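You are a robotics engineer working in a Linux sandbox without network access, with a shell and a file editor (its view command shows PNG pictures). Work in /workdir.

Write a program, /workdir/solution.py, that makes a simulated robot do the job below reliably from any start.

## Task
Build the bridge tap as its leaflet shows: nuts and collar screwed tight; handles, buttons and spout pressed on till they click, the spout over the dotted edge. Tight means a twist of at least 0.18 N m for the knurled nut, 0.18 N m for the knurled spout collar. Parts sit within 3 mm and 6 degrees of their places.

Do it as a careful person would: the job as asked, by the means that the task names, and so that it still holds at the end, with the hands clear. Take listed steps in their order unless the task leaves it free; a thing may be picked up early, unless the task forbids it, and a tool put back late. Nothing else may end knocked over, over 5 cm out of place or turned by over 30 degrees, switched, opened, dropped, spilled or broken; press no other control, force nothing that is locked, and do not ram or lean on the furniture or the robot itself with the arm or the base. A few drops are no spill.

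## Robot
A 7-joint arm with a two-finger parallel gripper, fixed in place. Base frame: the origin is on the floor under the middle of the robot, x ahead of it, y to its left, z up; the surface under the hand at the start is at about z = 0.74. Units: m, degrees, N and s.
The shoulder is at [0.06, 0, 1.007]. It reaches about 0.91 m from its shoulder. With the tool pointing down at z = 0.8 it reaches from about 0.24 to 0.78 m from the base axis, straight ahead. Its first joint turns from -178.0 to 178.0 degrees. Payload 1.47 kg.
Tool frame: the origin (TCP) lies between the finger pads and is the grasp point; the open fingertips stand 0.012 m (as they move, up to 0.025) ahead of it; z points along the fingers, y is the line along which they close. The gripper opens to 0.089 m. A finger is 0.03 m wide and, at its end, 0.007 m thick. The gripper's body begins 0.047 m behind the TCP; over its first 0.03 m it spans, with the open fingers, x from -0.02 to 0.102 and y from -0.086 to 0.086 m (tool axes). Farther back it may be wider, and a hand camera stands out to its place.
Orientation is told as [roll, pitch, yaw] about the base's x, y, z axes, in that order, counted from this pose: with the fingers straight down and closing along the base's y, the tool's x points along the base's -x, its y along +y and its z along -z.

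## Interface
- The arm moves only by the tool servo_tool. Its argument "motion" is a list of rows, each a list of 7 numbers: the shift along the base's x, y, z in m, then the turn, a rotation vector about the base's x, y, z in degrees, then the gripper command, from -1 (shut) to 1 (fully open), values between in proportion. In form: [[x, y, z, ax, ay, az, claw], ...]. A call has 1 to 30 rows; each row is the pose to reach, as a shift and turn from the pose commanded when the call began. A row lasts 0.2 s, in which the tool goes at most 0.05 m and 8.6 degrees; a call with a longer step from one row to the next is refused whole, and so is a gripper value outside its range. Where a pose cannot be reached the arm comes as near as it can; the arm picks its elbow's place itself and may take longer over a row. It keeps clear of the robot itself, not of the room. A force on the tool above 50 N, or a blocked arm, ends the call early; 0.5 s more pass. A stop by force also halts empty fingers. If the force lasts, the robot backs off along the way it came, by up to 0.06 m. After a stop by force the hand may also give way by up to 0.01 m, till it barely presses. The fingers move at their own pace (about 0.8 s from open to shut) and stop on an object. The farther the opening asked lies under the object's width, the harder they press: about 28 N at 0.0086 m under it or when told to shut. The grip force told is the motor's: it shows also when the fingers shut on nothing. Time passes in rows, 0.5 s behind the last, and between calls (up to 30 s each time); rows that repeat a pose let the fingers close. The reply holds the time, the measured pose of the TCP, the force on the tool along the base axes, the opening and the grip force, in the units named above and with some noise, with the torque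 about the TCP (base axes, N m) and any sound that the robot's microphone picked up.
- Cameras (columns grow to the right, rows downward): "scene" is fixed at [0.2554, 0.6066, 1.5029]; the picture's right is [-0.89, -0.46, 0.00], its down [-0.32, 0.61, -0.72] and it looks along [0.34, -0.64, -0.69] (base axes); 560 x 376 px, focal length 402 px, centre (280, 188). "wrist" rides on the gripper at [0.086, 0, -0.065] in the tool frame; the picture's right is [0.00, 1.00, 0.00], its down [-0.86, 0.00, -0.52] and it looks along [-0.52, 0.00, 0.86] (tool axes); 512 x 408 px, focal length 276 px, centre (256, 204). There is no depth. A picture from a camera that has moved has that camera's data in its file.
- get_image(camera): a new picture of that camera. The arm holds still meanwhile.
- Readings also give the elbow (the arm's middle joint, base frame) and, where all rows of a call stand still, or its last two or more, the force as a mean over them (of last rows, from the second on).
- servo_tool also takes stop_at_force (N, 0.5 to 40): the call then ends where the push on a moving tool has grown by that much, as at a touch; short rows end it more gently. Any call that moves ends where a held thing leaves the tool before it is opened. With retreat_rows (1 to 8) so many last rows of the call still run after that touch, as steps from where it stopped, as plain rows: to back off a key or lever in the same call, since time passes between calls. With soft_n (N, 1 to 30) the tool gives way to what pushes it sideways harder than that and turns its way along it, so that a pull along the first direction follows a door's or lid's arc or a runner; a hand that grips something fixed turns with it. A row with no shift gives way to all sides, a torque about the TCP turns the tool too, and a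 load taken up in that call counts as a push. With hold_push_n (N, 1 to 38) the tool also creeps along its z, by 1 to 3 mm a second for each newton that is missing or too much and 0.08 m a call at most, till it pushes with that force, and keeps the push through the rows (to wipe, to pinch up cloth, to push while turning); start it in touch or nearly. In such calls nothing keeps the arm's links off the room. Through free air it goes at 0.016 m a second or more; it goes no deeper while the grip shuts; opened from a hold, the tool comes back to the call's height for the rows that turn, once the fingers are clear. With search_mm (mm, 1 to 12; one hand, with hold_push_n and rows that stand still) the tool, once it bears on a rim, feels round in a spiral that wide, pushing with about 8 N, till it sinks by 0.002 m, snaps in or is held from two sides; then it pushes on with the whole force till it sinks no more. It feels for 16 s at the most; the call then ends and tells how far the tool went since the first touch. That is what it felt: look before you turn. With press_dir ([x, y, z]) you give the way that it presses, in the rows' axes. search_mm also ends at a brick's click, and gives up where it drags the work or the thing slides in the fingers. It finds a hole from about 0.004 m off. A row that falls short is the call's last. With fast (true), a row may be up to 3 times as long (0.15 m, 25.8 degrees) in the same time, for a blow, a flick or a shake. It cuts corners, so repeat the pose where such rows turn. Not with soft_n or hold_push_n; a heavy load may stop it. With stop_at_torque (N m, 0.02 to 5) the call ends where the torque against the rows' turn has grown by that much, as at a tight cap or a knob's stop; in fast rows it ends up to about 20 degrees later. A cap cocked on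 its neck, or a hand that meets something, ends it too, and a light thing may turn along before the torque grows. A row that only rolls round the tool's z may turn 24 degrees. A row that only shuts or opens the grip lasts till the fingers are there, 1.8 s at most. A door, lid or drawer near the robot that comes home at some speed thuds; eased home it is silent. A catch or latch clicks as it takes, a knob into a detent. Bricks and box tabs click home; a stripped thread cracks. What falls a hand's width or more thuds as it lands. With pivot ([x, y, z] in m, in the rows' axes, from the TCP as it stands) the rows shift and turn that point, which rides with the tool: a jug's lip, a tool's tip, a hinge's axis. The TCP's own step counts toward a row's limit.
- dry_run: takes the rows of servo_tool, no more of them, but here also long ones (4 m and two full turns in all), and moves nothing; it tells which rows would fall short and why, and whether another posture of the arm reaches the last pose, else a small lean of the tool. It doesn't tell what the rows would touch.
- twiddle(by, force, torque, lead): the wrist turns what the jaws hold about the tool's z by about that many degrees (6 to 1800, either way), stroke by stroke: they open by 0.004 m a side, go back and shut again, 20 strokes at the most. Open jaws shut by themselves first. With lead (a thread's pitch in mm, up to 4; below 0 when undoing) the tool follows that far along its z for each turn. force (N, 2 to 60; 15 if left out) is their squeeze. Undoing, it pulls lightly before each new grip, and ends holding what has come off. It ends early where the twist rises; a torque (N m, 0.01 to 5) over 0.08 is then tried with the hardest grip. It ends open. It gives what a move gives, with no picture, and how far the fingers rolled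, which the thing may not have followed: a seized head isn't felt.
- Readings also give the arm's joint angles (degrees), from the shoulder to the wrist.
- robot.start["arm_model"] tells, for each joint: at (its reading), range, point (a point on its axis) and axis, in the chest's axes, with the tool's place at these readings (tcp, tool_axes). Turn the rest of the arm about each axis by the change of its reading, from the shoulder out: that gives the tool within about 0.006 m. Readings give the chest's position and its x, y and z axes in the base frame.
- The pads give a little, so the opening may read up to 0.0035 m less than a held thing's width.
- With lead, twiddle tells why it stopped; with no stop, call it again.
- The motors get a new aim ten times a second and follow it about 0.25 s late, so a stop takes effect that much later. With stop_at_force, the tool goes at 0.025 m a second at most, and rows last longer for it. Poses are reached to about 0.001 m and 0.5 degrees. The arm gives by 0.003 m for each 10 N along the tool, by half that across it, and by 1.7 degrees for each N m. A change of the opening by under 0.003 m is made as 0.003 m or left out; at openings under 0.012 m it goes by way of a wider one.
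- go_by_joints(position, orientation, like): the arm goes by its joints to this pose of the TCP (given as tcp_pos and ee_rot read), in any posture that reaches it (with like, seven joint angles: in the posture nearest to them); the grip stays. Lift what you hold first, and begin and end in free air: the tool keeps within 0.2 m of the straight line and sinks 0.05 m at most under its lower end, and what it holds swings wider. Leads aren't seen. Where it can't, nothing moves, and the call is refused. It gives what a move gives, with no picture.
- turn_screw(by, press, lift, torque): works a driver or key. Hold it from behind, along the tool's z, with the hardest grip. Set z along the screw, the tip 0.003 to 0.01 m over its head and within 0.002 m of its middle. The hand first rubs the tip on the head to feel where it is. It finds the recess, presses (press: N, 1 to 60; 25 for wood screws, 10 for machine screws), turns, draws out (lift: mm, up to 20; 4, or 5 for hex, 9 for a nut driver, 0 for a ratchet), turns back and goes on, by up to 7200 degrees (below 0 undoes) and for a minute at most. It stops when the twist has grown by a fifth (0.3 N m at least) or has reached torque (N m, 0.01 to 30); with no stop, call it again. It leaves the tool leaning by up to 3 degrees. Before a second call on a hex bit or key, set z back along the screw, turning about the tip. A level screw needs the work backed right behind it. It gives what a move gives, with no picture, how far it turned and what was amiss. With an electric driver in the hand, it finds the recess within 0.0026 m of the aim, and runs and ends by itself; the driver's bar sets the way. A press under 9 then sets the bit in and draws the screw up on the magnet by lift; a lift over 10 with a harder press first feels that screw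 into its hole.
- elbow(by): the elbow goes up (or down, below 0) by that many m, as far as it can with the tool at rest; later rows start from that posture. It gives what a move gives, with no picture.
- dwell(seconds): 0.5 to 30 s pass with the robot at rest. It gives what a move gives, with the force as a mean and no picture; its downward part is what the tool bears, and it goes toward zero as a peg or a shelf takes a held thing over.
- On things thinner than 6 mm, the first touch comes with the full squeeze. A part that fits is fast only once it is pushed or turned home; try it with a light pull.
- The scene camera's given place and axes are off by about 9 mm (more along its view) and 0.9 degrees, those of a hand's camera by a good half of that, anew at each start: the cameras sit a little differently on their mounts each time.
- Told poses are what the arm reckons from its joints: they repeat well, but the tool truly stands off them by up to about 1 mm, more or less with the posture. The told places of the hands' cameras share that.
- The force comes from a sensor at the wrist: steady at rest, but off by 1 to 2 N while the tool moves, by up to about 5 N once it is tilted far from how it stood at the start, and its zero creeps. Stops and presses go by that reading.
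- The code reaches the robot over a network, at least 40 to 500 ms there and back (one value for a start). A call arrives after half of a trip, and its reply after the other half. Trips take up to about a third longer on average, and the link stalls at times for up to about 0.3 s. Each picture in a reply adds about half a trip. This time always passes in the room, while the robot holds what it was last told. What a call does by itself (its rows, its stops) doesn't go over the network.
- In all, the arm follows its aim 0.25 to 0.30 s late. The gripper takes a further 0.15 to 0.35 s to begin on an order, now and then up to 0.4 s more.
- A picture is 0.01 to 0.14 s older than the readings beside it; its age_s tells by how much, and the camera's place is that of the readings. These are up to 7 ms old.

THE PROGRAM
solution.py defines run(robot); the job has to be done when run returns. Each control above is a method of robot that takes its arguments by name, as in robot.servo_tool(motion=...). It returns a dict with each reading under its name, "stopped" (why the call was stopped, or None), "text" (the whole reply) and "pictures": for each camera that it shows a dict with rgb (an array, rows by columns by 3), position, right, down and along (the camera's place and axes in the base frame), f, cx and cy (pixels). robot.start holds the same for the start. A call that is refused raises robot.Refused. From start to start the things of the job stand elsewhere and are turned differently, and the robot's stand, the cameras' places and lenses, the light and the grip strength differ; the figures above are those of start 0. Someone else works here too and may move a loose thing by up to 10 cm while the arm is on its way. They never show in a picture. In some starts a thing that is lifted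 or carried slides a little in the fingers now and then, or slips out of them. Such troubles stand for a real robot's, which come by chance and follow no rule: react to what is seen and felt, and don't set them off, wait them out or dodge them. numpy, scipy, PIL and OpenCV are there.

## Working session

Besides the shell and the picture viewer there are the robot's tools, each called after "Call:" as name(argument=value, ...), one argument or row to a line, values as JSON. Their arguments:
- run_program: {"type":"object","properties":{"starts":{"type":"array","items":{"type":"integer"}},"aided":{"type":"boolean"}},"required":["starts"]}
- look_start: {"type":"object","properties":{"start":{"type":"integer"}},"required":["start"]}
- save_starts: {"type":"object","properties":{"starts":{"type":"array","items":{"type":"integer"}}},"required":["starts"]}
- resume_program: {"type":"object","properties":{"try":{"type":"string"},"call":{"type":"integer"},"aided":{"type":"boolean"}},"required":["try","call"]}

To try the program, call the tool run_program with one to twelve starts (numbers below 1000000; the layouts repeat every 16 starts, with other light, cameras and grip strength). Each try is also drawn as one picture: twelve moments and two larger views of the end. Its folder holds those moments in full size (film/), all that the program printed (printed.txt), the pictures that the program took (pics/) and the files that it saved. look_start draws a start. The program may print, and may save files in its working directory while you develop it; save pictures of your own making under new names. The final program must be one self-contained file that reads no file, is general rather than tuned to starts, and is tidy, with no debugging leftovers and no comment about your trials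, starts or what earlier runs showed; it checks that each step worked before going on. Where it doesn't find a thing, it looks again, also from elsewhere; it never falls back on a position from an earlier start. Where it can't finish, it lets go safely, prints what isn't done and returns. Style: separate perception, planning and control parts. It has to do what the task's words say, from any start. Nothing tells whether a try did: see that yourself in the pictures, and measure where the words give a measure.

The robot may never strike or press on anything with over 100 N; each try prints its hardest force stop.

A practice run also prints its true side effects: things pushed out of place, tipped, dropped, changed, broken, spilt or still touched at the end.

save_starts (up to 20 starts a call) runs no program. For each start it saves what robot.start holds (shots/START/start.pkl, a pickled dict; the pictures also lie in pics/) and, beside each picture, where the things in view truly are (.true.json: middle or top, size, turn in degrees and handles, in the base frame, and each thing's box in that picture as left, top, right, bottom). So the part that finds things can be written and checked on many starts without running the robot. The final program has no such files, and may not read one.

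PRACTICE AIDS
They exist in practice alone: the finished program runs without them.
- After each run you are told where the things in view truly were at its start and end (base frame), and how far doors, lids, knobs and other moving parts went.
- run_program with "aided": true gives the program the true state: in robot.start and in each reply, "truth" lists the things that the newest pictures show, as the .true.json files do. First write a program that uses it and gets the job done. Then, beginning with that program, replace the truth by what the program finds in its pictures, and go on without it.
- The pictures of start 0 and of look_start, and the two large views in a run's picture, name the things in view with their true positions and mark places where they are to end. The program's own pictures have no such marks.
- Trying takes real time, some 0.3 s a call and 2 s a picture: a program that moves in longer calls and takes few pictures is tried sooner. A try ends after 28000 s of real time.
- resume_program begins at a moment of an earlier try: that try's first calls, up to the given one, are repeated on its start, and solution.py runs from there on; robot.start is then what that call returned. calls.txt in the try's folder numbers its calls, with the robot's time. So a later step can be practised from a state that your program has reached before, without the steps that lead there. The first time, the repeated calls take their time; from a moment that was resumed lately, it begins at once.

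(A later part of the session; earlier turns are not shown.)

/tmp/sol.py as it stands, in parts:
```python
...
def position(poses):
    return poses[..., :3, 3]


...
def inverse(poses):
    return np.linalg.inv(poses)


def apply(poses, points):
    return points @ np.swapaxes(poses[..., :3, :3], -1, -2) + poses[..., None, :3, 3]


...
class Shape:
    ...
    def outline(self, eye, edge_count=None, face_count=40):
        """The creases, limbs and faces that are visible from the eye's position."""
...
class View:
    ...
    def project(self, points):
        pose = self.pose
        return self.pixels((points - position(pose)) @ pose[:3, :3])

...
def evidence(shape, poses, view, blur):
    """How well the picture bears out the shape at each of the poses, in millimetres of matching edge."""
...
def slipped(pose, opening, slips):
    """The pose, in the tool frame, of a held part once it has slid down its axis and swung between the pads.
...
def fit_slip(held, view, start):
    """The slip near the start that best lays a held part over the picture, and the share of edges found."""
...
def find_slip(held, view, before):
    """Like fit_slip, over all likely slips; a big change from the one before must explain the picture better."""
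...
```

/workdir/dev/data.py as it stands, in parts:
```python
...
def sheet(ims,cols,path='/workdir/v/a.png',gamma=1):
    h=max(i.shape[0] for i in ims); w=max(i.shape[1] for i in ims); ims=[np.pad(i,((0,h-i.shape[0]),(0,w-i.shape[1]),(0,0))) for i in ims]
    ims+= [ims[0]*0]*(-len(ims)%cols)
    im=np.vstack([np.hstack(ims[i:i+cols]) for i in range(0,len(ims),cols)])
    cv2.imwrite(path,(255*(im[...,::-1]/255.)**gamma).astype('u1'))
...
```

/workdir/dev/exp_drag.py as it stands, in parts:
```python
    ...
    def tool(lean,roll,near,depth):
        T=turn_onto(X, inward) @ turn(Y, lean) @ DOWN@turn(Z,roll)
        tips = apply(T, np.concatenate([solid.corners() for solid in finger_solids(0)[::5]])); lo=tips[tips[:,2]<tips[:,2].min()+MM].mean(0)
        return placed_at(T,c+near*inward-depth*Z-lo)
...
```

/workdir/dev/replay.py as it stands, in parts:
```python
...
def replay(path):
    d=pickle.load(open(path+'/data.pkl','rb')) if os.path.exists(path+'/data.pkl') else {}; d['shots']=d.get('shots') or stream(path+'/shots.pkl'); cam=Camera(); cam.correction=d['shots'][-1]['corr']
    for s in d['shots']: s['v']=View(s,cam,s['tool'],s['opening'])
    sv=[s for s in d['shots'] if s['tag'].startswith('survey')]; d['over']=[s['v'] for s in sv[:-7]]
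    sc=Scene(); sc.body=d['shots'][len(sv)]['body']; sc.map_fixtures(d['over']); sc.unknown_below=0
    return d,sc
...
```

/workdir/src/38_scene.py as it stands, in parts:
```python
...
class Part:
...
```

Call:
run_program(
  starts=[138,147,150,143,148,151],
  aided=true,
)

```text
start 138: the program ran to its end; ended at 2009 s after 995 calls; force stops 0; side effects: none; picture: runs/033_start138/film.png
truly, at the start (base frame, m): valve seat middle [0.548, -0.073, 0.757], turned 24.0 degrees; red tap cartridge middle [0.619, 0.408, 0.779], turned -13.0 degrees; valve shroud middle [0.708, 0.138, 0.765], turned -88.0 degrees; blue tap cartridge middle [0.782, 0.042, 0.752], turned 92.0 degrees; valve shroud middle [0.691, 0.387, 0.765], turned 107.0 degrees; spout bush middle [0.499, -0.025, 0.758], turned -137.0 degrees; knurled nut middle [0.742, -0.126, 0.755], turned -79.0 degrees; cross handle middle [0.654, -0.061, 0.766], turned -84.0 degrees; red index button middle [0.561, 0.519, 0.76], turned -119.0 degrees; knurled nut middle [0.719, 0.547, 0.758], turned -151.0 degrees; cross handle middle [0.605, 0.465, 0.766], turned 90.0 degrees; blue index button middle [0.741, -0.179, 0.748], turned -23.0 degrees; knurled spout collar middle [0.603, -0.13, 0.762], turned 120.0 degrees; swan neck spout middle [0.522, 0.465, 0.863], turned 180.0 degrees; tap body middle [0.61, 0.2, 0.814], turned 90.0 degrees; tap kit board middle [0.61, 0.2, 0.808], turned 90.0 degrees
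truly, at the end (base frame, m): valve shroud middle [0.61, 0.11, 0.865], turned -94.0 degrees; valve shroud middle [0.61, 0.29, 0.865], turned 104.0 degrees; spout bush middle [0.499, -0.025, 0.758], turned -136.0 degrees; cross handle middle [0.61, 0.11, 0.896], turned 5.0 degrees; red index button middle [0.561, 0.519, 0.76], turned -119.0 degrees; cross handle middle [0.61, 0.29, 0.896], turned -90.0 degrees; blue index button middle [0.741, -0.179, 0.748], turned -23.0 degrees; knurled spout collar middle [0.603, -0.13, 0.762], turned 120.0 degrees; swan neck spout middle [0.482, -0.186, 0.752], turned -132.0 degrees; blue t-shirt middle [0.332, 0.673, 0.784], its own corners (two of the hem, then the upper outer ends) [[0.238, 0.665, 0.743], [0.342, 0.692, 0.742], [0.251, 0.544, 0.752], [0.263, 0.732, 0.741]], the middle of its top edge [0.442, 0.641, 0.744], 12% lying open; tap leaflet middle [0.344, 0.293, 0.873], turned 87.0 degrees; tap kit board middle [0.61, 0.2, 0.808], turned 90.0 degrees; tap body middle [0.61, 0.2, 0.814], turned 90.0 degrees
mounted 10 retries 8 [] TypeError("'bool' object is not subscriptable") t2009 rss542

start 147: the program ran to its end; ended at 2418 s after 1363 calls; force stops 0; side effects: none; picture: runs/033_start147/film.png
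truly, at the start (base frame, m): valve seat middle [0.575, 0.159, 0.757], turned 147.0 degrees; red tap cartridge middle [0.735, -0.084, 0.779], turned 119.0 degrees; valve shroud middle [0.525, -0.138, 0.765], turned -104.0 degrees; valve seat middle [0.687, -0.345, 0.757], turned -177.0 degrees; blue tap cartridge middle [0.47, 0.127, 0.752], turned 90.0 degrees; valve shroud middle [0.564, -0.229, 0.765], turned 149.0 degrees; spout bush middle [0.785, 0.208, 0.746], turned 34.0 degrees; knurled nut middle [0.507, 0.249, 0.755], turned -79.0 degrees; cross handle middle [0.651, 0.183, 0.766], turned -15.0 degrees; red index button middle [0.593, -0.417, 0.76], turned 92.0 degrees; knurled nut middle [0.509, -0.398, 0.756], turned -51.0 degrees; cross handle middle [0.585, -0.308, 0.766], turned 76.0 degrees; blue index button middle [0.66, 0.285, 0.76], turned -90.0 degrees; knurled spout collar middle [0.576, 0.345, 0.757], turned -4.0 degrees; swan neck spout middle [0.728, -0.315, 0.863], turned 0.0 degrees
truly, at the end (base frame, m): valve shroud middle [0.639, 0.04, 0.865], turned -87.0 degrees; valve shroud middle [0.639, -0.14, 0.865], turned 165.0 degrees; cross handle middle [0.64, -0.14, 0.896], turned -90.0 degrees; red index button middle [0.64, 0.04, 0.912], turned 128.0 degrees; cross handle middle [0.64, 0.04, 0.896], turned 91.0 degrees; blue index button middle [0.64, -0.14, 0.912], turned -121.0 degrees; knurled spout collar middle [0.64, -0.05, 0.876], turned -96.0 degrees; swan neck spout middle [0.585, -0.05, 0.955], turned -90.0 degrees; tap body middle [0.64, -0.05, 0.814], turned -90.0 degrees; tap kit board middle [0.64, -0.05, 0.808], turned -90.0 degrees; tap leaflet middle [0.916, -0.131, 0.873], turned -96.0 degrees
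mounted 15 retries 6 []  t2417 rss581

start 150: the program ran to its end; ended at 2451 s after 1183 calls; force stops 0; side effects: none; picture: runs/033_start150/film.png
truly, at the start (base frame, m): valve seat middle [0.682, 0.141, 0.757], turned -106.0 degrees; red tap cartridge middle [0.566, -0.268, 0.779], turned -157.0 degrees; valve shroud middle [0.529, 0.05, 0.765], turned 45.0 degrees; valve seat middle [0.724, -0.066, 0.757], turned -9.0 degrees; blue tap cartridge middle [0.518, 0.178, 0.779], turned 134.0 degrees; valve shroud middle [0.789, -0.111, 0.753], turned 5.0 degrees; spout bush middle [0.738, 0.206, 0.758], turned 135.0 degrees; knurled nut middle [0.509, 0.269, 0.756], turned -8.0 degrees; cross handle middle [0.516, -0.054, 0.766], turned -69.0 degrees; red index button middle [0.544, -0.378, 0.76], turned -36.0 degrees; knurled nut middle [0.603, -0.426, 0.756], turned -44.0 degrees; cross handle middle [0.645, -0.315, 0.766], turned -90.0 degrees; blue index button middle [0.605, 0.114, 0.76], turned -71.0 degrees; knurled spout collar middle [0.64, 0.332, 0.757], turned -133.0 degrees; swan neck spout middle [0.728, -0.315, 0.863], turned 0.0 degrees; tap body middle [0.64, -0.05, 0.814], turned -90.0 degrees
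truly, at the end (base frame, m): valve shroud middle [0.64, 0.04, 0.865], turned 47.0 degrees; valve shroud middle [0.64, -0.14, 0.865], turned -55.0 degrees; cross handle middle [0.64, 0.04, 0.896], turned -1.0 degrees; red index button middle [0.64, 0.04, 0.912], turned 2.0 degrees; cross handle middle [0.64, -0.14, 0.896], turned -90.0 degrees; blue index button middle [0.64, -0.14, 0.912], turned -106.0 degrees; knurled spout collar middle [0.64, -0.05, 0.876], turned 46.0 degrees; swan neck spout middle [0.585, -0.05, 0.955], turned -90.0 degrees; tap body middle [0.64, -0.05, 0.814], turned -90.0 degrees; tap kit board middle [0.64, -0.05, 0.808], turned -90.0 degrees
mounted 15 retries 6 []  t2450 rss566

start 143: the program ran to its end; ended at 2873 s after 1523 calls; force stops 0; side effects: none; picture: runs/033_start143/film.png
truly, at the start (base frame, m): valve seat middle [0.67, 0.236, 0.757], turned 114.0 degrees; red tap cartridge middle [0.789, -0.194, 0.767], turned -142.0 degrees; valve shroud middle [0.506, 0.055, 0.763], turned 23.0 degrees; valve seat middle [0.557, -0.011, 0.757], turned -108.0 degrees; blue tap cartridge middle [0.524, 0.184, 0.779], turned -95.0 degrees; valve shroud middle [0.738, 0.006, 0.765], turned 63.0 degrees; spout bush middle [0.774, 0.29, 0.752], turned -162.0 degrees; knurled nut middle [0.556, 0.397, 0.758], turned 39.0 degrees; cross handle middle [0.645, 0.315, 0.766], turned -90.0 degrees; red index button middle [0.686, -0.274, 0.76], turned 112.0 degrees; knurled nut middle [0.568, -0.316, 0.758], turned -78.0 degrees; cross handle middle [0.608, -0.244, 0.766], turned 152.0 degrees; blue index button middle [0.488, 0.295, 0.748], turned 151.0 degrees; knurled spout collar middle [0.63, 0.389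, 0.762], turned -151.0 degrees; swan neck spout middle [0.728, -0.215, 0.863], turned 0.0 degrees; tap body middle [0.64, 0.05, 0.814], turned -90.0 degrees
truly, at the end (base frame, m): valve shroud middle [0.64, 0.14, 0.865], turned 26.0 degrees; valve shroud middle [0.64, -0.04, 0.865], turned 66.0 degrees; cross handle middle [0.64, -0.04, 0.896], turned -91.0 degrees; red index button middle [0.64, 0.14, 0.912], turned -158.0 degrees; cross handle middle [0.64, 0.14, 0.896], turned -174.0 degrees; blue index button middle [0.64, -0.04, 0.912], turned -27.0 degrees; knurled spout collar middle [0.64, 0.05, 0.876], turned 177.0 degrees; swan neck spout middle [0.585, 0.05, 0.955], turned -91.0 degrees; tap body middle [0.64, 0.05, 0.814], turned -90.0 degrees; tap kit board middle [0.64, 0.05, 0.808], turned -90.0 degrees; tap leaflet middle [0.916, 0.117, 0.873], turned -91.0 degrees
mounted 15 retries 5 []  t2873 rss570

start 148: the program ran to its end; ended at 2388 s after 1287 calls; force stops 0; side effects: none; picture: runs/033_start148/film.png
truly, at the start (base frame, m): valve seat middle [0.656, 0.022, 0.757], turned 91.0 degrees; red tap cartridge middle [0.754, -0.218, 0.779], turned 99.0 degrees; valve shroud middle [0.522, -0.097, 0.765], turned -89.0 degrees; valve seat middle [0.571, -0.415, 0.757], turned -34.0 degrees; blue tap cartridge middle [0.609, 0.062, 0.779], turned -90.0 degrees; valve shroud middle [0.63, -0.316, 0.765], turned 85.0 degrees; spout bush middle [0.714, 0.063, 0.758], turned 115.0 degrees; knurled nut middle [0.528, 0.174, 0.758], turned 105.0 degrees; cross handle middle [0.536, 0.024, 0.766], turned -19.0 degrees; red index button middle [0.527, -0.266, 0.76], turned -59.0 degrees; knurled nut middle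 [0.54, -0.516, 0.758], turned -67.0 degrees; cross handle middle [0.782, -0.291, 0.757], turned 53.0 degrees; blue index button middle [0.611, 0.259, 0.748], turned 87.0 degrees; knurled spout collar middle [0.725, 0.125, 0.762], turned -90.0 degrees; swan neck spout middle [0.728, -0.415, 0.863], turned 0.0 degrees
truly, at the end (base frame, m): valve shroud middle [0.641, -0.06, 0.865], turned -85.0 degrees; valve shroud middle [0.64, -0.24, 0.865], turned 176.0 degrees; cross handle middle [0.64, -0.06, 0.896], turned -91.0 degrees; red index button middle [0.64, -0.06, 0.912], turned 63.0 degrees; cross handle middle [0.64, -0.24, 0.896], turned 1.0 degrees; knurled spout collar middle [0.64, -0.15, 0.876], turned -126.0 degrees; swan neck spout middle [0.585, -0.15, 0.955], turned -90.0 degrees; tap body middle [0.64, -0.15, 0.814], turned -90.0 degrees; tap kit board middle [0.64, -0.15, 0.808], turned -90.0 degrees; tap leaflet middle [0.934, -0.199, 0.873], turned -89.0 degrees
mounted 15 retries 6 []  t2387 rss571

start 151: the program ran to its end; ended at 2624 s after 1443 calls; force stops 0; side effects: none; picture: runs/033_start151/film.png
truly, at the start (base frame, m): valve seat middle [0.476, -0.268, 0.757], turned 83.0 degrees; red tap cartridge middle [0.273, -0.605, 0.779], turned 24.0 degrees; valve shroud middle [0.537, -0.346, 0.765], turned -72.0 degrees; valve seat middle [0.34, -0.63, 0.757], turned -39.0 degrees; blue tap cartridge middle [0.655, -0.132, 0.752], turned 136.0 degrees; valve shroud middle [0.559, -0.521, 0.765], turned -34.0 degrees; spout bush middle [0.575, -0.452, 0.758], turned -110.0 degrees; knurled nut middle [0.584, -0.209, 0.758], turned 135.0 degrees; cross handle middle [0.608, -0.304, 0.766], turned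 -135.0 degrees; red index button middle [0.232, -0.447, 0.748], turned -166.0 degrees; knurled nut middle [0.13, -0.732, 0.756], turned 109.0 degrees; cross handle middle [0.233, -0.679, 0.766], turned -135.0 degrees; blue index button middle [0.525, -0.138, 0.748], turned -11.0 degrees; knurled spout collar middle [0.672, -0.354, 0.762], turned -135.0 degrees; swan neck spout middle [0.292, -0.738, 0.863], turned -45.0 degrees; tap body middle [0.417, -0.488, 0.814], turned -135.0 degrees
truly, at the end (base frame, m): valve shroud middle [0.481, -0.424, 0.865], turned -88.0 degrees; valve shroud middle [0.353, -0.552, 0.865], turned -81.0 degrees; cross handle middle [0.481, -0.424, 0.896], turned -135.0 degrees; red index button middle [0.481, -0.424, 0.912], turned 11.0 degrees; cross handle middle [0.353, -0.552, 0.896], turned -134.0 degrees; blue index button middle [0.353, -0.552, 0.912], turned 176.0 degrees; knurled spout collar middle [0.417, -0.488, 0.876], turned -159.0 degrees; swan neck spout middle [0.379, -0.449, 0.955], turned -136.0 degrees; tap body middle [0.417, -0.488, 0.814], turned -135.0 degrees; tap kit board middle [0.417, -0.488, 0.808], turned -135.0 degrees; tap leaflet middle [0.624, -0.676, 0.873], turned -134.0 degrees
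mounted 15 retries 9 []  t2624 rss547
```

```bash
cd /workdir; tail -42 runs/033_start138/log.txt | cut -c1-200; for s in 147 150 143 148 151; do echo == $s; grep -h "^trying\|INJECT \|REFUSED" runs/033_start$s/log.txt | cut -c1-150; done
```

```text
#991 1996s restanding(<red button [560.9 519.3 759.8] tilt 0 b4.6 s0.76 e0>) ->  
#991 1996s hindrance(<red button [560.9 519.3 759.8] tilt 0 b4.6 s0.76 e0>, restanding) ->  
#991 1996s restanding(<red button [560.9 519.3 759.8] tilt 0 b4.6 s0.76 e0>) ->  
#991 1996s hindrance(<red button [560.9 519.3 759.8] tilt 0 b4.6 s0.76 e0>, restanding) ->  
#991 1996s dragging(<red button [560.9 519.3 759.8] tilt 0 b4.6 s0.76 e0>) -> ([560.4 515.7 795.9] t144 y-59, [  5.3 -49.7   0. ]) 
#994 2007s drag(<red button [560.9 519.3 759.8] tilt 0 b4.6 s0.76 e0>, [560.4 515.7 795.9] t144 y-59, [  5.3 -49.7   0. ]) !! there is no clear way for the arm | tcp [534.6 519.8 877.2] w24.0 F[ 0.  1
trying again, as there is no clear way for the arm
Traceback (most recent call last):
  File "/workdir/dev/harness.py", line 109, in run
    try: _run(Spy(robot))
         ~~~~^^^^^^^^^^^^
  File "/workdir/src/90_job.py", line 377, in run
    builder.build()
    ~~~~~~~~~~~~~^^
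  File "/workdir/src/90_job.py", line 84, in build
    self.keep_trying(self.mount, step)
    ~~~~~~~~~~~~~~~~^^^^^^^^^^^^^^^^^^
  File "/workdir/src/90_job.py", line 93, in keep_trying
    return action(*arguments)
  File "/workdir/src/90_job.py", line 158, in mount
    self.fetch(step)
    ~~~~~~~~~~^^^^^^
  File "/workdir/src/90_job.py", line 171, in fetch
    part = self.observer.find(step.kind)
  File "/workdir/src/80_observer.py", line 88, in find
    part = self.inspect(guess)
  File "/workdir/dev/harness.py", line 25, in g
    try: r=f(self,*a,**k)
           ~^^^^^^^^^^^^^
  File "/workdir/src/80_observer.py", line 134, in inspect
    self.search_below(guess)
    ~~~~~~~~~~~~~~~~~^^^^^^^
  File "/workdir/dev/harness.py", line 25, in g
    try: r=f(self,*a,**k)
           ~^^^^^^^^^^^^^
  File "/workdir/src/80_observer.py", line 166, in search_below
    self.scene.map_parts(self.look(spot, 0.3, 15, 3))
    ~~~~~~~~~~~~~~~~~~~~^^^^^^^^^^^^^^^^^^^^^^^^^^^^^
  File "/workdir/src/38_scene.py", line 146, in map_parts
    if part.kind is not SPOUT and near.any() and seen[near].all() and foreign[near].max() < 0.15:
                                                 ~~~~^^^^^^
TypeError: 'bool' object is not subscriptable
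== 147
INJECT {'weak': {8, -1}, 'slip': {9, 14}, 'screw': {4}}
trying again, as INJECTED not tight
trying again, as INJECTED not home
trying again, as INJECTED slip
trying again, as INJECTED slip
trying again, as the spout has slipped in the fingers
trying again, as the spout has slipped in the fingers
== 150
INJECT {'weak': {8, 14}, 'slip': {14, 7}, 'screw': {13}}
trying again, as INJECTED slip
trying again, as INJECTED not home
trying again, as INJECTED not tight
trying again, as INJECTED slip
trying again, as the spout has slipped in the fingers
trying again, as INJECTED not home
== 143
INJECT {'weak': {10, -1}, 'slip': {3}, 'screw': {13}}
trying again, as INJECTED slip
trying again, as INJECTED not home
trying again, as INJECTED not tight
trying again, as the spout won't go on
trying again, as the spout has slipped in the fingers
== 148
INJECT {'weak': {3, -1}, 'slip': {12, 14}, 'screw': {13}}
trying again, as INJECTED not home
trying again, as INJECTED slip
trying again, as INJECTED not tight
   REFUSED go_by_joints it found no way there; nothing moved
trying again, as INJECTED slip
trying again, as a move fell short: the held thing left the tool; the commanded pose is now the measured one
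trying again, as the spout is not in the fingers as it should be
== 151
INJECT {'weak': {9, 14}, 'slip': {0, 14}, 'screw': {13}}
trying again, as INJECTED slip
trying again, as a move fell short: the held thing left the tool; the commanded pose is now the measured one
trying again, as the red cartridge is not in the fingers as it should be
trying again, as a move fell short: the held thing left the tool; the commanded pose is now the measured one
trying again, as the knurled nut is not in the fingers as it should be
trying again, as INJECTED not home
trying again, as INJECTED not tight
   REFUSED go_by_joints it found no way there; nothing moved
trying again, as INJECTED slip
trying again, as INJECTED not home
```

```bash
cd /workdir; grep -n "trying\|mounted" runs/033_start138/log.txt | cut -c1-150; grep -n "^#9[0-9][0-9] " runs/033_start138/log.txt | cut -c1-220 | head -30; tail -8 runs/033_start138/calls.txt | cut -c1-250
```

```text
7:trying again, as the valve seat does not show where it was
23:mounted: valve seat (red side)
37:mounted: valve seat (blue side)
73:mounted: red cartridge (red side)
113:mounted: blue cartridge (blue side)
131:mounted: knurled nut (red side)
175:trying again, as a move fell short: the held thing left the tool; the commanded pose is now the measured one
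176:trying again, as the knurled nut is not in the fingers as it should be
196:mounted: knurled nut (blue side)
210:mounted: valve shroud (red side)
231:mounted: valve shroud (blue side)
248:mounted: cross handle (red side)
255:trying again, as a move fell short: the held thing left the tool; the commanded pose is now the measured one
256:trying again, as the cross handle is not in the fingers as it should be
275:mounted: cross handle (blue side)
283:trying again, as there is no clear way for the arm
291:trying again, as there is no clear way for the arm
300:trying again, as there is no clear way for the arm
309:    self.keep_trying(self.mount, step)
311:  File "/workdir/src/90_job.py", line 93, in keep_trying
258:#906 1843s inspect(<cross handle [641.8 386.4 766.1] tilt 3 b2.7 s0.53 e116>) -> <cross handle [641.8 385.3 765.8] tilt 0 b2.7 s0.44 e104>  cpu5
259:#906 1843s upright(<cross handle [641.8 385.3 765.8] tilt 0 b2.7 s0.44 e104>, 0.0235, ) -> <g w22/36 lean 0> 
261:#919 1869s grip(cross handle, <g w22/36 lean 0>) ->  tcp [642.4 384.7 800.7] w21.9 F[ 1. -0.  0.]
264:#925 1878s hover_over(cross handle (blue side)) -> [609.7 289.9 930.4] t180 y0 
265:#933 1894s feel_down(0.0199, 0.0015) -> True tcp [610.  290.  940.5] w21.9 F[ 1.  1. -2.]
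274:#940 1907s press(30, 0.9274) ->  tcp [610.3 289.8 930.3] w21.9 F[ 1.  1. -2.]
276:#958 1935s inspect(<red button [561.2 519.4 761. ] tilt 4 b4.2 s0.69 e88>) -> <red button [561.1 519.2 759.8] tilt 0 b4.2 s0.64 e89>  cpu5
277:#958 1935s upright(<red button [561.1 519.2 759.8] tilt 0 b4.2 s0.64 e89>, 0.0065, ) ->  
278:#958 1935s restanding(<red button [561.1 519.2 759.8] tilt 0 b4.2 s0.64 e89>) ->  
279:#958 1935s hindrance(<red button [561.1 519.2 759.8] tilt 0 b4.2 s0.64 e89>, restanding) ->  
280:#958 1935s restanding(<red button [561.1 519.2 759.8] tilt 0 b4.2 s0.64 e89>) ->  
281:#958 1935s hindrance(<red button [561.1 519.2 759.8] tilt 0 b4.2 s0.64 e89>, restanding) ->  
282:#958 1935s restanding(<red button [561.1 519.2 759.8] tilt 0 b4.2 s0.64 e89>) -> (<g w21/26 lean 30>, [590.9  -9.5 752.5] t0 y-58) 
284:#975 1967s inspect(<red button [561.1 519.2 759.8] tilt 0 b4.2 s0.64 e89>) -> <red button [560.9 519.2 759.8] tilt 0 b4.6 s0.76 e0> 
285:#975 1967s upright(<red button [560.9 519.2 759.8] tilt 0 b4.6 s0.76 e0>, 0.0065, ) ->  
286:#975 1967s restanding(<red button [560.9 519.2 759.8] tilt 0 b4.6 s0.76 e0>) ->  
287:#975 1967s hindrance(<red button [560.9 519.2 759.8] tilt 0 b4.6 s0.76 e0>, restanding) ->  
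288:#975 1967s restanding(<red button [560.9 519.2 759.8] tilt 0 b4.6 s0.76 e0>) ->  
289:#975 1967s hindrance(<red button [560.9 519.2 759.8] tilt 0 b4.6 s0.76 e0>, restanding) ->  
290:#975 1967s restanding(<red button [560.9 519.2 759.8] tilt 0 b4.6 s0.76 e0>) -> (<g w21/26 lean 15>, [590.9  -9.5 752. ] t0 y71) 
292:#991 1996s inspect(<red button [560.9 519.2 759.8] tilt 0 b4.6 s0.76 e0>) -> <red button [560.9 519.3 759.8] tilt 0 b4.6 s0.76 e0>  cpu5
293:#991 1996s upright(<red button [560.9 519.3 759.8] tilt 0 b4.6 s0.76 e0>, 0.0065, ) ->  
294:#991 1996s restanding(<red button [560.9 519.3 759.8] tilt 0 b4.6 s0.76 e0>) ->  
295:#991 1996s hindrance(<red button [560.9 519.3 759.8] tilt 0 b4.6 s0.76 e0>, restanding) ->  
296:#991 1996s restanding(<red button [560.9 519.3 759.8] tilt 0 b4.6 s0.76 e0>) ->  
297:#991 1996s hindrance(<red button [560.9 519.3 759.8] tilt 0 b4.6 s0.76 e0>, restanding) ->  
298:#991 1996s dragging(<red button [560.9 519.3 759.8] tilt 0 b4.6 s0.76 e0>) -> ([560.4 515.7 795.9] t144 y-59, [  5.3 -49.7   0. ]) 
299:#994 2007s drag(<red button [560.9 519.3 759.8] tilt 0 b4.6 s0.76 e0>, [560.4 515.7 795.9] t144 y-59, [  5.3 -49.7   0. ]) !! there is no clear way for the arm | tcp [534.6 519.8 877.2] w24.0 F[ 0.  1. -0.]
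988 1993.3 s get_image
989 1995.4 s go_by_joints
990 1996.7 s servo_tool
991 1996.9 s get_image
992 2005.3 s servo_tool
993 2006.2 s servo_tool
994 2007.2 s servo_tool
995 2009.0 s servo_tool
```

View /workdir/runs/033_start138/film.png

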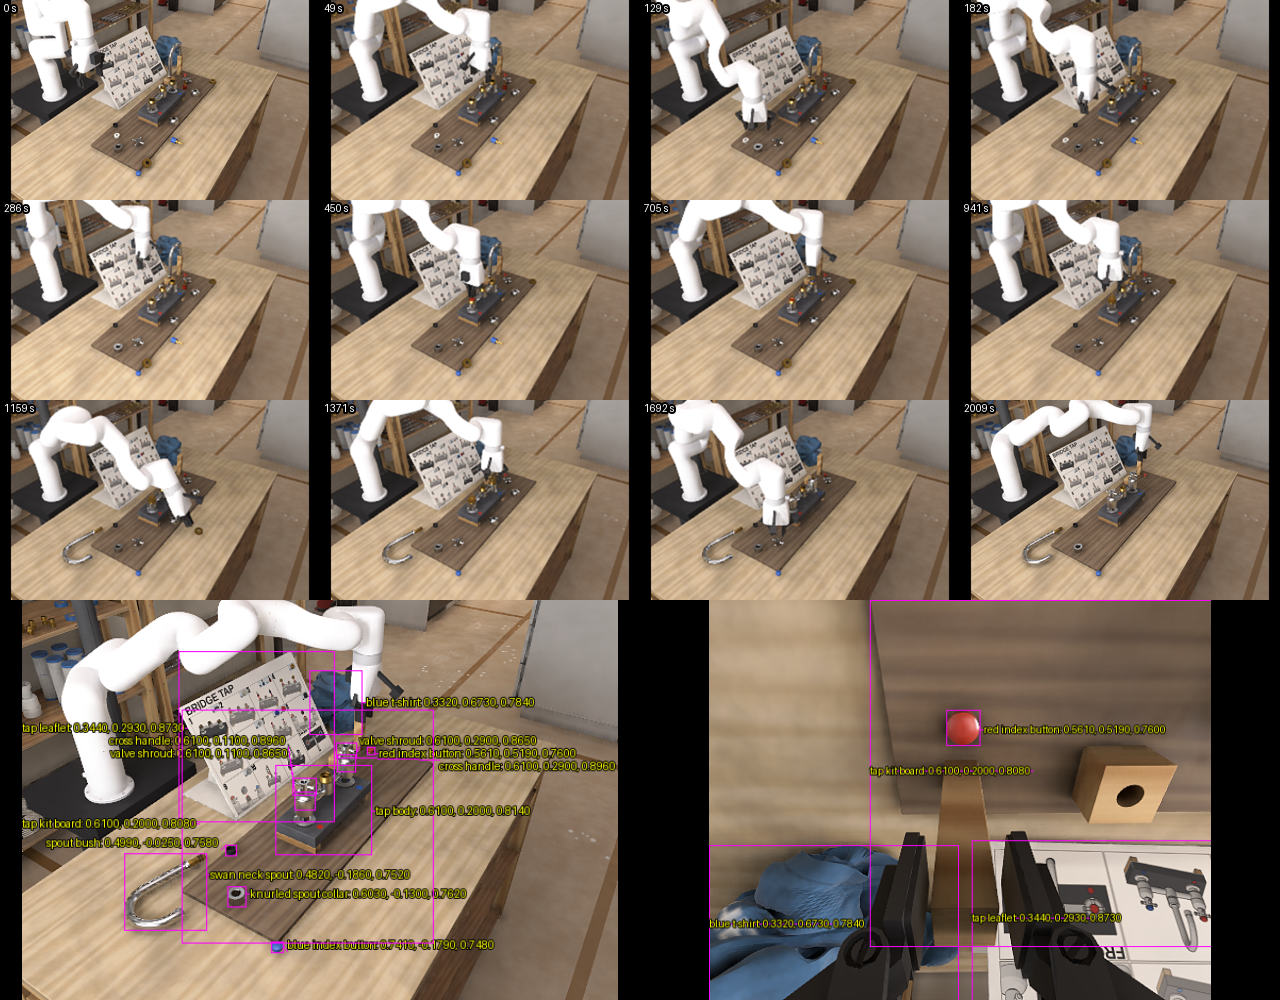

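```bash
cd /workdir; for s in 147 143; do echo == $s; sed -n '/mounted: spout collar/,$p' runs/033_start$s/log.txt | grep -v "^       press" | cut -c1-190 | awk '!/feel_down|press\(7/ || ++n<4'; done
```

```text
== 147
mounted: spout collar (middle)
#1198 2137s inspect(<spout [ 727.4 -315.5  862.8] tilt 0 binf s1.00 e0>) -> <spout [ 727.4 -315.5  862.8] tilt 0 binf s1.00 e0> 
#1198 2137s slanted(<spout [ 727.4 -315.5  862.8] tilt 0 binf s1.00 e0>, [639.7 -50.3 847.1] t0 y-180) -> <g w20/34 lean 45> 
    confirm <spout [ 727.6 -315.3  862.6] tilt 0 binf s1.00 e0> TRUE swan neck spout d[0.4 0.3 0.4] tilt 0 yaw 0.0
#1213 2163s grip(spout, <g w20/34 lean 45>) ->  tcp [ 719.9 -260.4  873.3] w20.0 F[-0. -0.  2.]
    locate_held [-0.7  0.  -0.7  0.   0.   0. ] ref [-0.2 -0.1 -0.2]  TRUE  d[ 0.2 -0.7 -0.5] tilt 1 yaw -90.0
   INJECTED slip
#1220 2175s hover_over(spout (middle)) !! INJECTED slip | tcp [ 639.7  -42.4 1047.4] w20.0 F[-0. -1. -1.]
trying again, as INJECTED slip
#1226 2191s feel_down(0.0084) -> False tcp [417.9 309.5 770.7] w20.0 F[-0. -1. -1.]
#1228 2194s put_down([476.5 208.2 763.5] t90 y30) ->  tcp [400.3 340.6 806.2] w33.9 F[-0.  0.  1.]
#1238 2206s inspect(<spout [470.1 325.4 750.8] tilt 91 binf s1.00 e0>) -> <spout [470.1 325.4 750.8] tilt 91 binf s1.00 e0> 
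#1238 2206s slanted(<spout [470.1 325.4 750.8] tilt 91 binf s1.00 e0>, [639.7 -50.3 847.1] t0 y-180) -> <g w20/34 lean 60> 
    confirm <spout [470.  325.4 750.8] tilt 91 binf s1.00 e0> TRUE swan neck spout d[-1.   1.6  1.2] tilt 91 yaw -33.0
#1252 2230s grip(spout, <g w20/34 lean 60>) ->  tcp [395.2 344.5 771.8] w21.6 F[ 0. -2.  4.]
    locate_held [ 16.8   0.  -52.5  -0.   21.1   0. ] ref [-0.2 -0.1 -0.2]  TRUE  d[ 0.  -3.5  2.6] tilt 15 yaw -91.0
#1257 2240s hover_over(spout (middle)) !! the spout has slipped in the fingers | tcp [ 639.6  -29.7 1092.3] w21.1 F[-0. -0. -1.]
trying again, as the spout has slipped in the fingers
#1263 2254s feel_down(0.0084) -> False tcp [400.3 339.9 772.6] w21.1 F[ 0. -0. -0.]
#1265 2258s put_down([476.5 208.2 749.8] t90 y30) ->  tcp [396.5 347.4 821.9] w33.6 F[ 0. -1.  1.]
#1275 2269s inspect(<spout [469.6 331.1 750.8] tilt 91 binf s1.00 e0>) -> <spout [469.6 331.1 750.8] tilt 91 binf s1.00 e0> 
#1275 2269s slanted(<spout [469.6 331.1 750.8] tilt 91 binf s1.00 e0>, [639.7 -50.3 847.1] t0 y-180) -> <g w20/34 lean 60> 
    confirm <spout [469.6 331.3 750.8] tilt 91 binf s1.00 e0> TRUE swan neck spout d[-0.6  1.7  1.2] tilt 91 yaw -31.0
#1289 2292s grip(spout, <g w20/34 lean 60>) ->  tcp [394.3 347.  771.7] w21.6 F[ 1. -2.  3.]
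    locate_held [1.8 0.  1.  0.  0.  0. ] ref [-0.2 -0.1 -0.2]  TRUE  d[-0.7 14.8 10.5] tilt 16 yaw -91.0
#1294 2302s hover_over(spout (middle)) !! the spout has slipped in the fingers | tcp [ 639.7  -30.4 1091.5] w21.6 F[ 0. -0. -1.]
trying again, as the spout has slipped in the fingers
#1300 2317s feel_down(0.0090) -> True tcp [394.2 350.7 773.3] w21.1 F[-0. -1. -0.]
#1302 2321s put_down([476.5 208.2 751.9] t90 y30) ->  tcp [381.1 372.2 816.3] w34.4 F[ 0. -0.  1.]
#1330 2356s inspect(<spout [467.7 337.7 750.8] tilt 91 binf s1.00 e0>) -> <spout [467.7 337.7 750.8] tilt 91 binf s1.00 e0> 
#1330 2356s slanted(<spout [467.7 337.7 750.8] tilt 91 binf s1.00 e0>, [639.7 -50.3 847.1] t0 y-180) -> <g w20/34 lean 45> 
    confirm <spout [467.8 337.8 750.8] tilt 91 binf s1.00 e0> TRUE swan neck spout d[-0.8  1.2  1.2] tilt 91 yaw -29.0
#1344 2379s grip(spout, <g w20/34 lean 45>) ->  tcp [418.8 312.  770.7] w20.0 F[ 0. -0.  1.]
    locate_held [-1.7  0.  -1.7  0.   0.   0. ] ref [-0.2 -0.1 -0.2]  TRUE  d[-0.1  1.  -0.1] tilt 0 yaw -91.0
    locate_body [-0.3  0.   0.   0.   0.   0. ]
#1350 2390s hover_over(spout (middle)) -> [639.4 -30.4 959.1] t135 y90 
   #1360 servo_tool None ['heard: snap'] 
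#1361 2414s press(39, 0.9501) ->  tcp [639.6 -30.5 958.7] w20.0 F[-0. -0.  2.]
mounted: spout (middle)
== 143
mounted: spout collar (middle)
#1235 2370s inspect(<spout [ 472.3 -311.9  750.5] tilt 91 binf s1.00 e0>) -> <spout [ 472.3 -311.9  750.5] tilt 91 binf s1.00 e0> 
#1235 2370s slanted(<spout [ 472.3 -311.9  750.5] tilt 91 binf s1.00 e0>, [639.7  50.1 846.8] t0 y-180) -> <g w20/34 lean 45> 
    confirm <spout [ 472.2 -312.   750.5] tilt 91 binf s1.00 e0> TRUE swan neck spout d[-1.2  1.   1.5] tilt 91 yaw -2.0
#1252 2400s grip(spout, <g w20/34 lean 45>) ->  tcp [ 440.1 -356.9  770.2] w20.2 F[1. 1. 0.]
    locate_held [ 0. -0.  0.  0.  0.  0.] ref [-0.   0.1 -0. ]  TRUE  d[ 1.1 -4.5  1.9] tilt 7 yaw -86.0
    locate_body [-0.  -0.4  0.   0.   0.   0. ]
#1262 2423s hover_over(spout (middle)) -> [639.7  69.5 961.1] t135 y90 
#1270 2438s feel_down(0.0468, 0.0015) -> True tcp [640.1  69.6 999.1] w20.2 F[ 0.  1. -0.]
#1273 2443s press(7, 0.9901) ->  tcp [639.8  69.1 999.1] w20.2 F[ 1.  0. -0.]
#1278 2451s feel_down(0.0472, 0.0015) -> True tcp [640.2  66.8 998.9] w20.2 F[ 1.  0. -0.]
trying again, as the spout won't go on
#1423 2696s put_down([476.8 243.9 751.2] t90 y45) ->  tcp [370.2 350.3 810.6] w34.6 F[1. 1. 0.]
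#1434 2711s inspect(<spout [438.2 359.1 750.5] tilt 91 binf s1.00 e0>) -> <spout [438.2 359.1 750.5] tilt 91 binf s1.00 e0> 
#1434 2711s slanted(<spout [438.2 359.1 750.5] tilt 91 binf s1.00 e0>, [639.7  49.7 846.8] t0 y-180) -> <g w20/34 lean 60> 
    confirm <spout [438.2 359.1 750.5] tilt 91 binf s1.00 e0> TRUE swan neck spout d[-1.2  0.9  1.5] tilt 91 yaw -18.0
#1447 2735s grip(spout, <g w20/34 lean 60>) ->  tcp [361.8 358.2 771.5] w21.6 F[ 1. -0.  2.]
    locate_held [-11.5   0.   36.    0.  -12.9   0. ] ref [-0.   0.1 -0. ]  TRUE  d[-1.1 23.2 18.8] tilt 13 yaw -91.0
#1452 2746s hover_over(spout (middle)) !! the spout has slipped in the fingers | tcp [ 640.   70. 1092.] w21.6 F[ 1.  2. -3.]
trying again, as the spout has slipped in the fingers
#1460 2766s put_down([476.8 243.9 753.5] t90 y45) ->  tcp [326.6 394.8 810.3] w34.6 F[0. 1. 0.]
#1489 2806s inspect(<spout [428.5 375.5 750.6] tilt 91 binf s1.00 e0>) -> <spout [428.5 375.5 750.6] tilt 91 binf s1.00 e0> 
#1489 2806s slanted(<spout [428.5 375.5 750.6] tilt 91 binf s1.00 e0>, [639.7  49.7 846.8] t0 y-180) -> <g w20/34 lean 45> 
    confirm <spout [428.5 375.5 750.5] tilt 91 binf s1.00 e0> TRUE swan neck spout d[-1.5  1.5  1.5] tilt 91 yaw -12.0
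#1501 2828s grip(spout, <g w20/34 lean 45>) ->  tcp [388.5 337.3 770.3] w20.2 F[0. 2. 0.]
    locate_held [-1.  0. -1.  0.  0.  0.] ref [-0.   0.1 -0. ]  TRUE  d[0.8 1.4 0.7] tilt 0 yaw -90.0
    locate_body [0.1 0.  0.  0.  0.  0. ]
#1507 2840s hover_over(spout (middle)) -> [639.7  69.6 959.7] t135 y90 
   #1520 servo_tool None ['heard: snap'] 
#1521 2869s press(39, 0.9507) ->  tcp [639.3  69.2 958.6] w20.2 F[ 1.  2. -0.]
mounted: spout (middle)
```

```bash
cd /workdir/dev; cat > t_x.py <<'E'
from replay import *
d,sc=replay('/workdir/runs/033_start143')
ims=[]
for s in d['shots']:
    if s['held'] and s['held'][0]=='spout':
        v=s['v']; held=Part(SPOUT,s['held'][1]); r=find_slip(held,v,np.zeros(3)); print(s['call'],s['tag'],r[0]*[1e3,1,1e3],r[1],[ (t['centre'],t['tilt'],t['yaw'],t.get('size')) for t in s['truth'] if 'swan' in t['name']])
        im=v.rgb.copy()
        for T,col in((v.tool@held.pose,(0,255,0)),(v.tool@slipped(held.pose,v.opening,r[0]),(255,0,0))):
            o=SPIGOT.shape.outline(position(inverse(T)@v.pose))
            for u in v.project(apply(T,o.points))[::3]: cv2.circle(im,tuple(np.round(u).astype(int).tolist()),0,col,-1)
        ims.append(cv2.resize(im[0:408,106:406],None,fx=1.4,fy=1.4))
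sheet(ims,3)
E
OMP_NUM_THREADS=1 python3 t_x.py
```

```text
1262 hover_over [ 0.035  0.346 -0.415] 0.45708117 [([0.586, 0.046, 1.04], 7, -86.0, [0.024, 0.134, 0.217])]
1452 hover_over [ 13.107 -12.934   0.656] 0.1652632 [([0.584, 0.06, 1.046], 13, -91.0, [0.024, 0.134, 0.217])]
1507 hover_over [-1.378 -0.119  0.754] 0.6924982 [([0.586, 0.051, 1.04], 0, -90.0, [0.024, 0.134, 0.217])]
```

View /workdir/v/a.png

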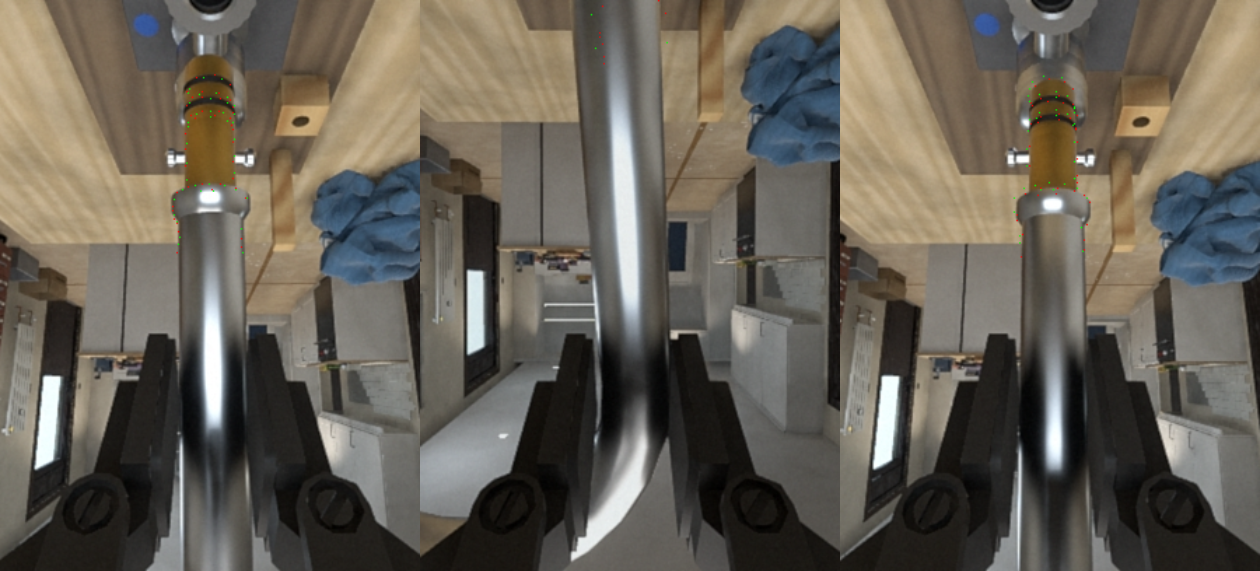

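```bash
cd /workdir/dev; cat > t_x.py <<'E'
from replay import *
d,sc=replay('/workdir/runs/033_start143')
s=[s for s in d['shots'] if s['held'] and s['held'][0]=='spout'][0]
v=s['v']; held=Part(SPOUT,s['held'][1]); print(held.pose)
sl,sw=np.arange(-4,9,2),np.arange(-10,11,1.)
print('      ',sl)
for w in sw:
    E=[evidence(SPIGOT.shape,(v.tool@slipped(held.pose,v.opening,np.array([l*MM,w,0])))[None],v,.0005)[0] for l in sl]
    F=[fit_slip(held,v,np.array([l*MM,w,0])) for l in sl]; b=max(F,key=lambda f:f[1])
    print(w,np.round(E).astype(int),np.array([f[1] for f in F]).round(2),(b[0]*[1e3,1,1e3]).round(1))
E
OMP_NUM_THREADS=1 python3 t_x.py; cat mk_held.py; cat t_held.py
```

```text
[[-0.    -0.707 -0.707  0.067]
 [-1.     0.     0.    -0.   ]
 [ 0.     0.707 -0.707  0.095]
 [ 0.     0.     0.     1.   ]]
       [-4 -2  0  2  4  6  8]
-10.0 [34 33 32 36 32 44 36] [0.17 0.13 0.14 0.18 0.18 0.2  0.22] [ 8.5 -9.5  0.4]
-9.0 [34 35 33 43 56 45 37] [0.13 0.11 0.2  0.2  0.2  0.19 0.19] [ 2.6 -8.3  0.2]
-8.0 [35 37 43 52 51 70 29] [0.18 0.14 0.18 0.18 0.23 0.18 0.21] [ 4.6 -7.7  0.1]
-7.0 [38 40 51 42 68 67 70] [0.16 0.21 0.18 0.2  0.23 0.22 0.22] [ 4.6 -7.5  0.2]
-6.0 [41 48 36 53 78 74 85] [0.2  0.21 0.2  0.2  0.25 0.24 0.21] [ 3.3 -5.1 -0.1]
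-5.0 [48 40 45 62 82 89 68] [0.23 0.21 0.2  0.29 0.28 0.27 0.2 ] [ 2.3 -4.3 -0.1]
-4.0 [36 38 53 78 99 73 48] [0.23 0.22 0.25 0.28 0.37 0.24 0.2 ] [ 2.5 -2.9 -0.3]
-3.0 [ 26  38  64 111  83  52  48] [0.27 0.22 0.26 0.4  0.31 0.23 0.33] [ 1.4 -2.1 -0.3]
-2.0 [ 28  51  86 106  62  49  60] [0.2  0.26 0.4  0.4  0.29 0.27 0.32] [ 1.3 -2.1 -0.3]
-1.0 [32 61 92 67 57 60 75] [0.29 0.39 0.39 0.45 0.34 0.33 0.32] [ 0.2  0.2 -0.4]
0.0 [47 78 76 61 49 78 69] [0.28 0.44 0.46 0.41 0.35 0.34 0.29] [ 0.   0.3 -0.4]
1.0 [65 63 71 55 75 77 35] [0.38 0.43 0.45 0.43 0.38 0.32 0.3 ] [-0.   0.4 -0.4]
2.0 [63 66 65 65 88 36 -4] [0.36 0.45 0.4  0.4  0.39 0.31 0.3 ] [-0.3  0.6 -0.4]
3.0 [ 50  56  70  87  52   9 -11] [0.34 0.41 0.42 0.4  0.32 0.3  0.3 ] [-1.7  4.5 -0.2]
4.0 [ 54  70  87  76  19  -8 -10] [0.33 0.44 0.4  0.27 0.32 0.3  0.37] [-1.8  4.4 -0.4]
5.0 [ 46  81 101  41  -5   3  -7] [0.37 0.4  0.43 0.28 0.24 0.38 0.24] [-0.4  5.  -0.2]
6.0 [ 54 101  65  11  -2   7 -21] [0.35 0.52 0.48 0.24 0.26 0.29 0.24] [-2.9  7.4 -0. ]
7.0 [ 71 106  44  -1   4 -11 -48] [0.38 0.52 0.36 0.27 0.36 0.21 0.18] [-2.8  7.4 -0. ]
8.0 [ 87  66  10  -3   9 -25 -55] [0.51 0.37 0.27 0.26 0.32 0.18 0.19] [-2.9  7.5  0. ]
9.0 [112  43   7   5  -6 -51 -51] [0.5  0.35 0.25 0.29 0.23 0.18 0.21] [-3.   7.6  0. ]
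10.0 [ 79  46   2   5 -17 -48 -46] [0.51 0.34 0.24 0.28 0.22 0.15 0.21] [-3.   7.6  0. ]
from replay import *
out=[]
for f in sorted(glob.glob('/workdir/runs/*/data.pkl')):
    d=pickle.load(open(f,'rb'))
    for s in d['shots']:
        if s.get('held') and s['held'][0]=='spout' and 'hover' in s['tag']: out.append(dict(s,name=f.split('/')[-2]))
print(len(out)); pickle.dump(out,open('/workdir/v/held.pkl','wb'))
from base import *
KN={k.name:k for k in SMALL_KINDS+[SPOUT]}
def held_shots(paths):
    for p in paths:
        d=pickle.load(open(p,'rb'))
        for s in d['shots']:
            if s['held'] and 'hover' in s['tag']:
                cam=Camera(); cam.correction=s['corr']
                yield s,View(s,cam,s['tool'],s['opening']),KN[s['held'][0]],s['held'][1]
if __name__=='__main__':
    ims=[]
    for s,v,k,T in list(held_shots(['runs/018_start50/data.pkl'])):
        if s['step'] in (0,2,4,6,8,10,12,13,14):
            ims.append(show(v,k,v.tool@T,.04,330))
    sheet(ims,3)
```

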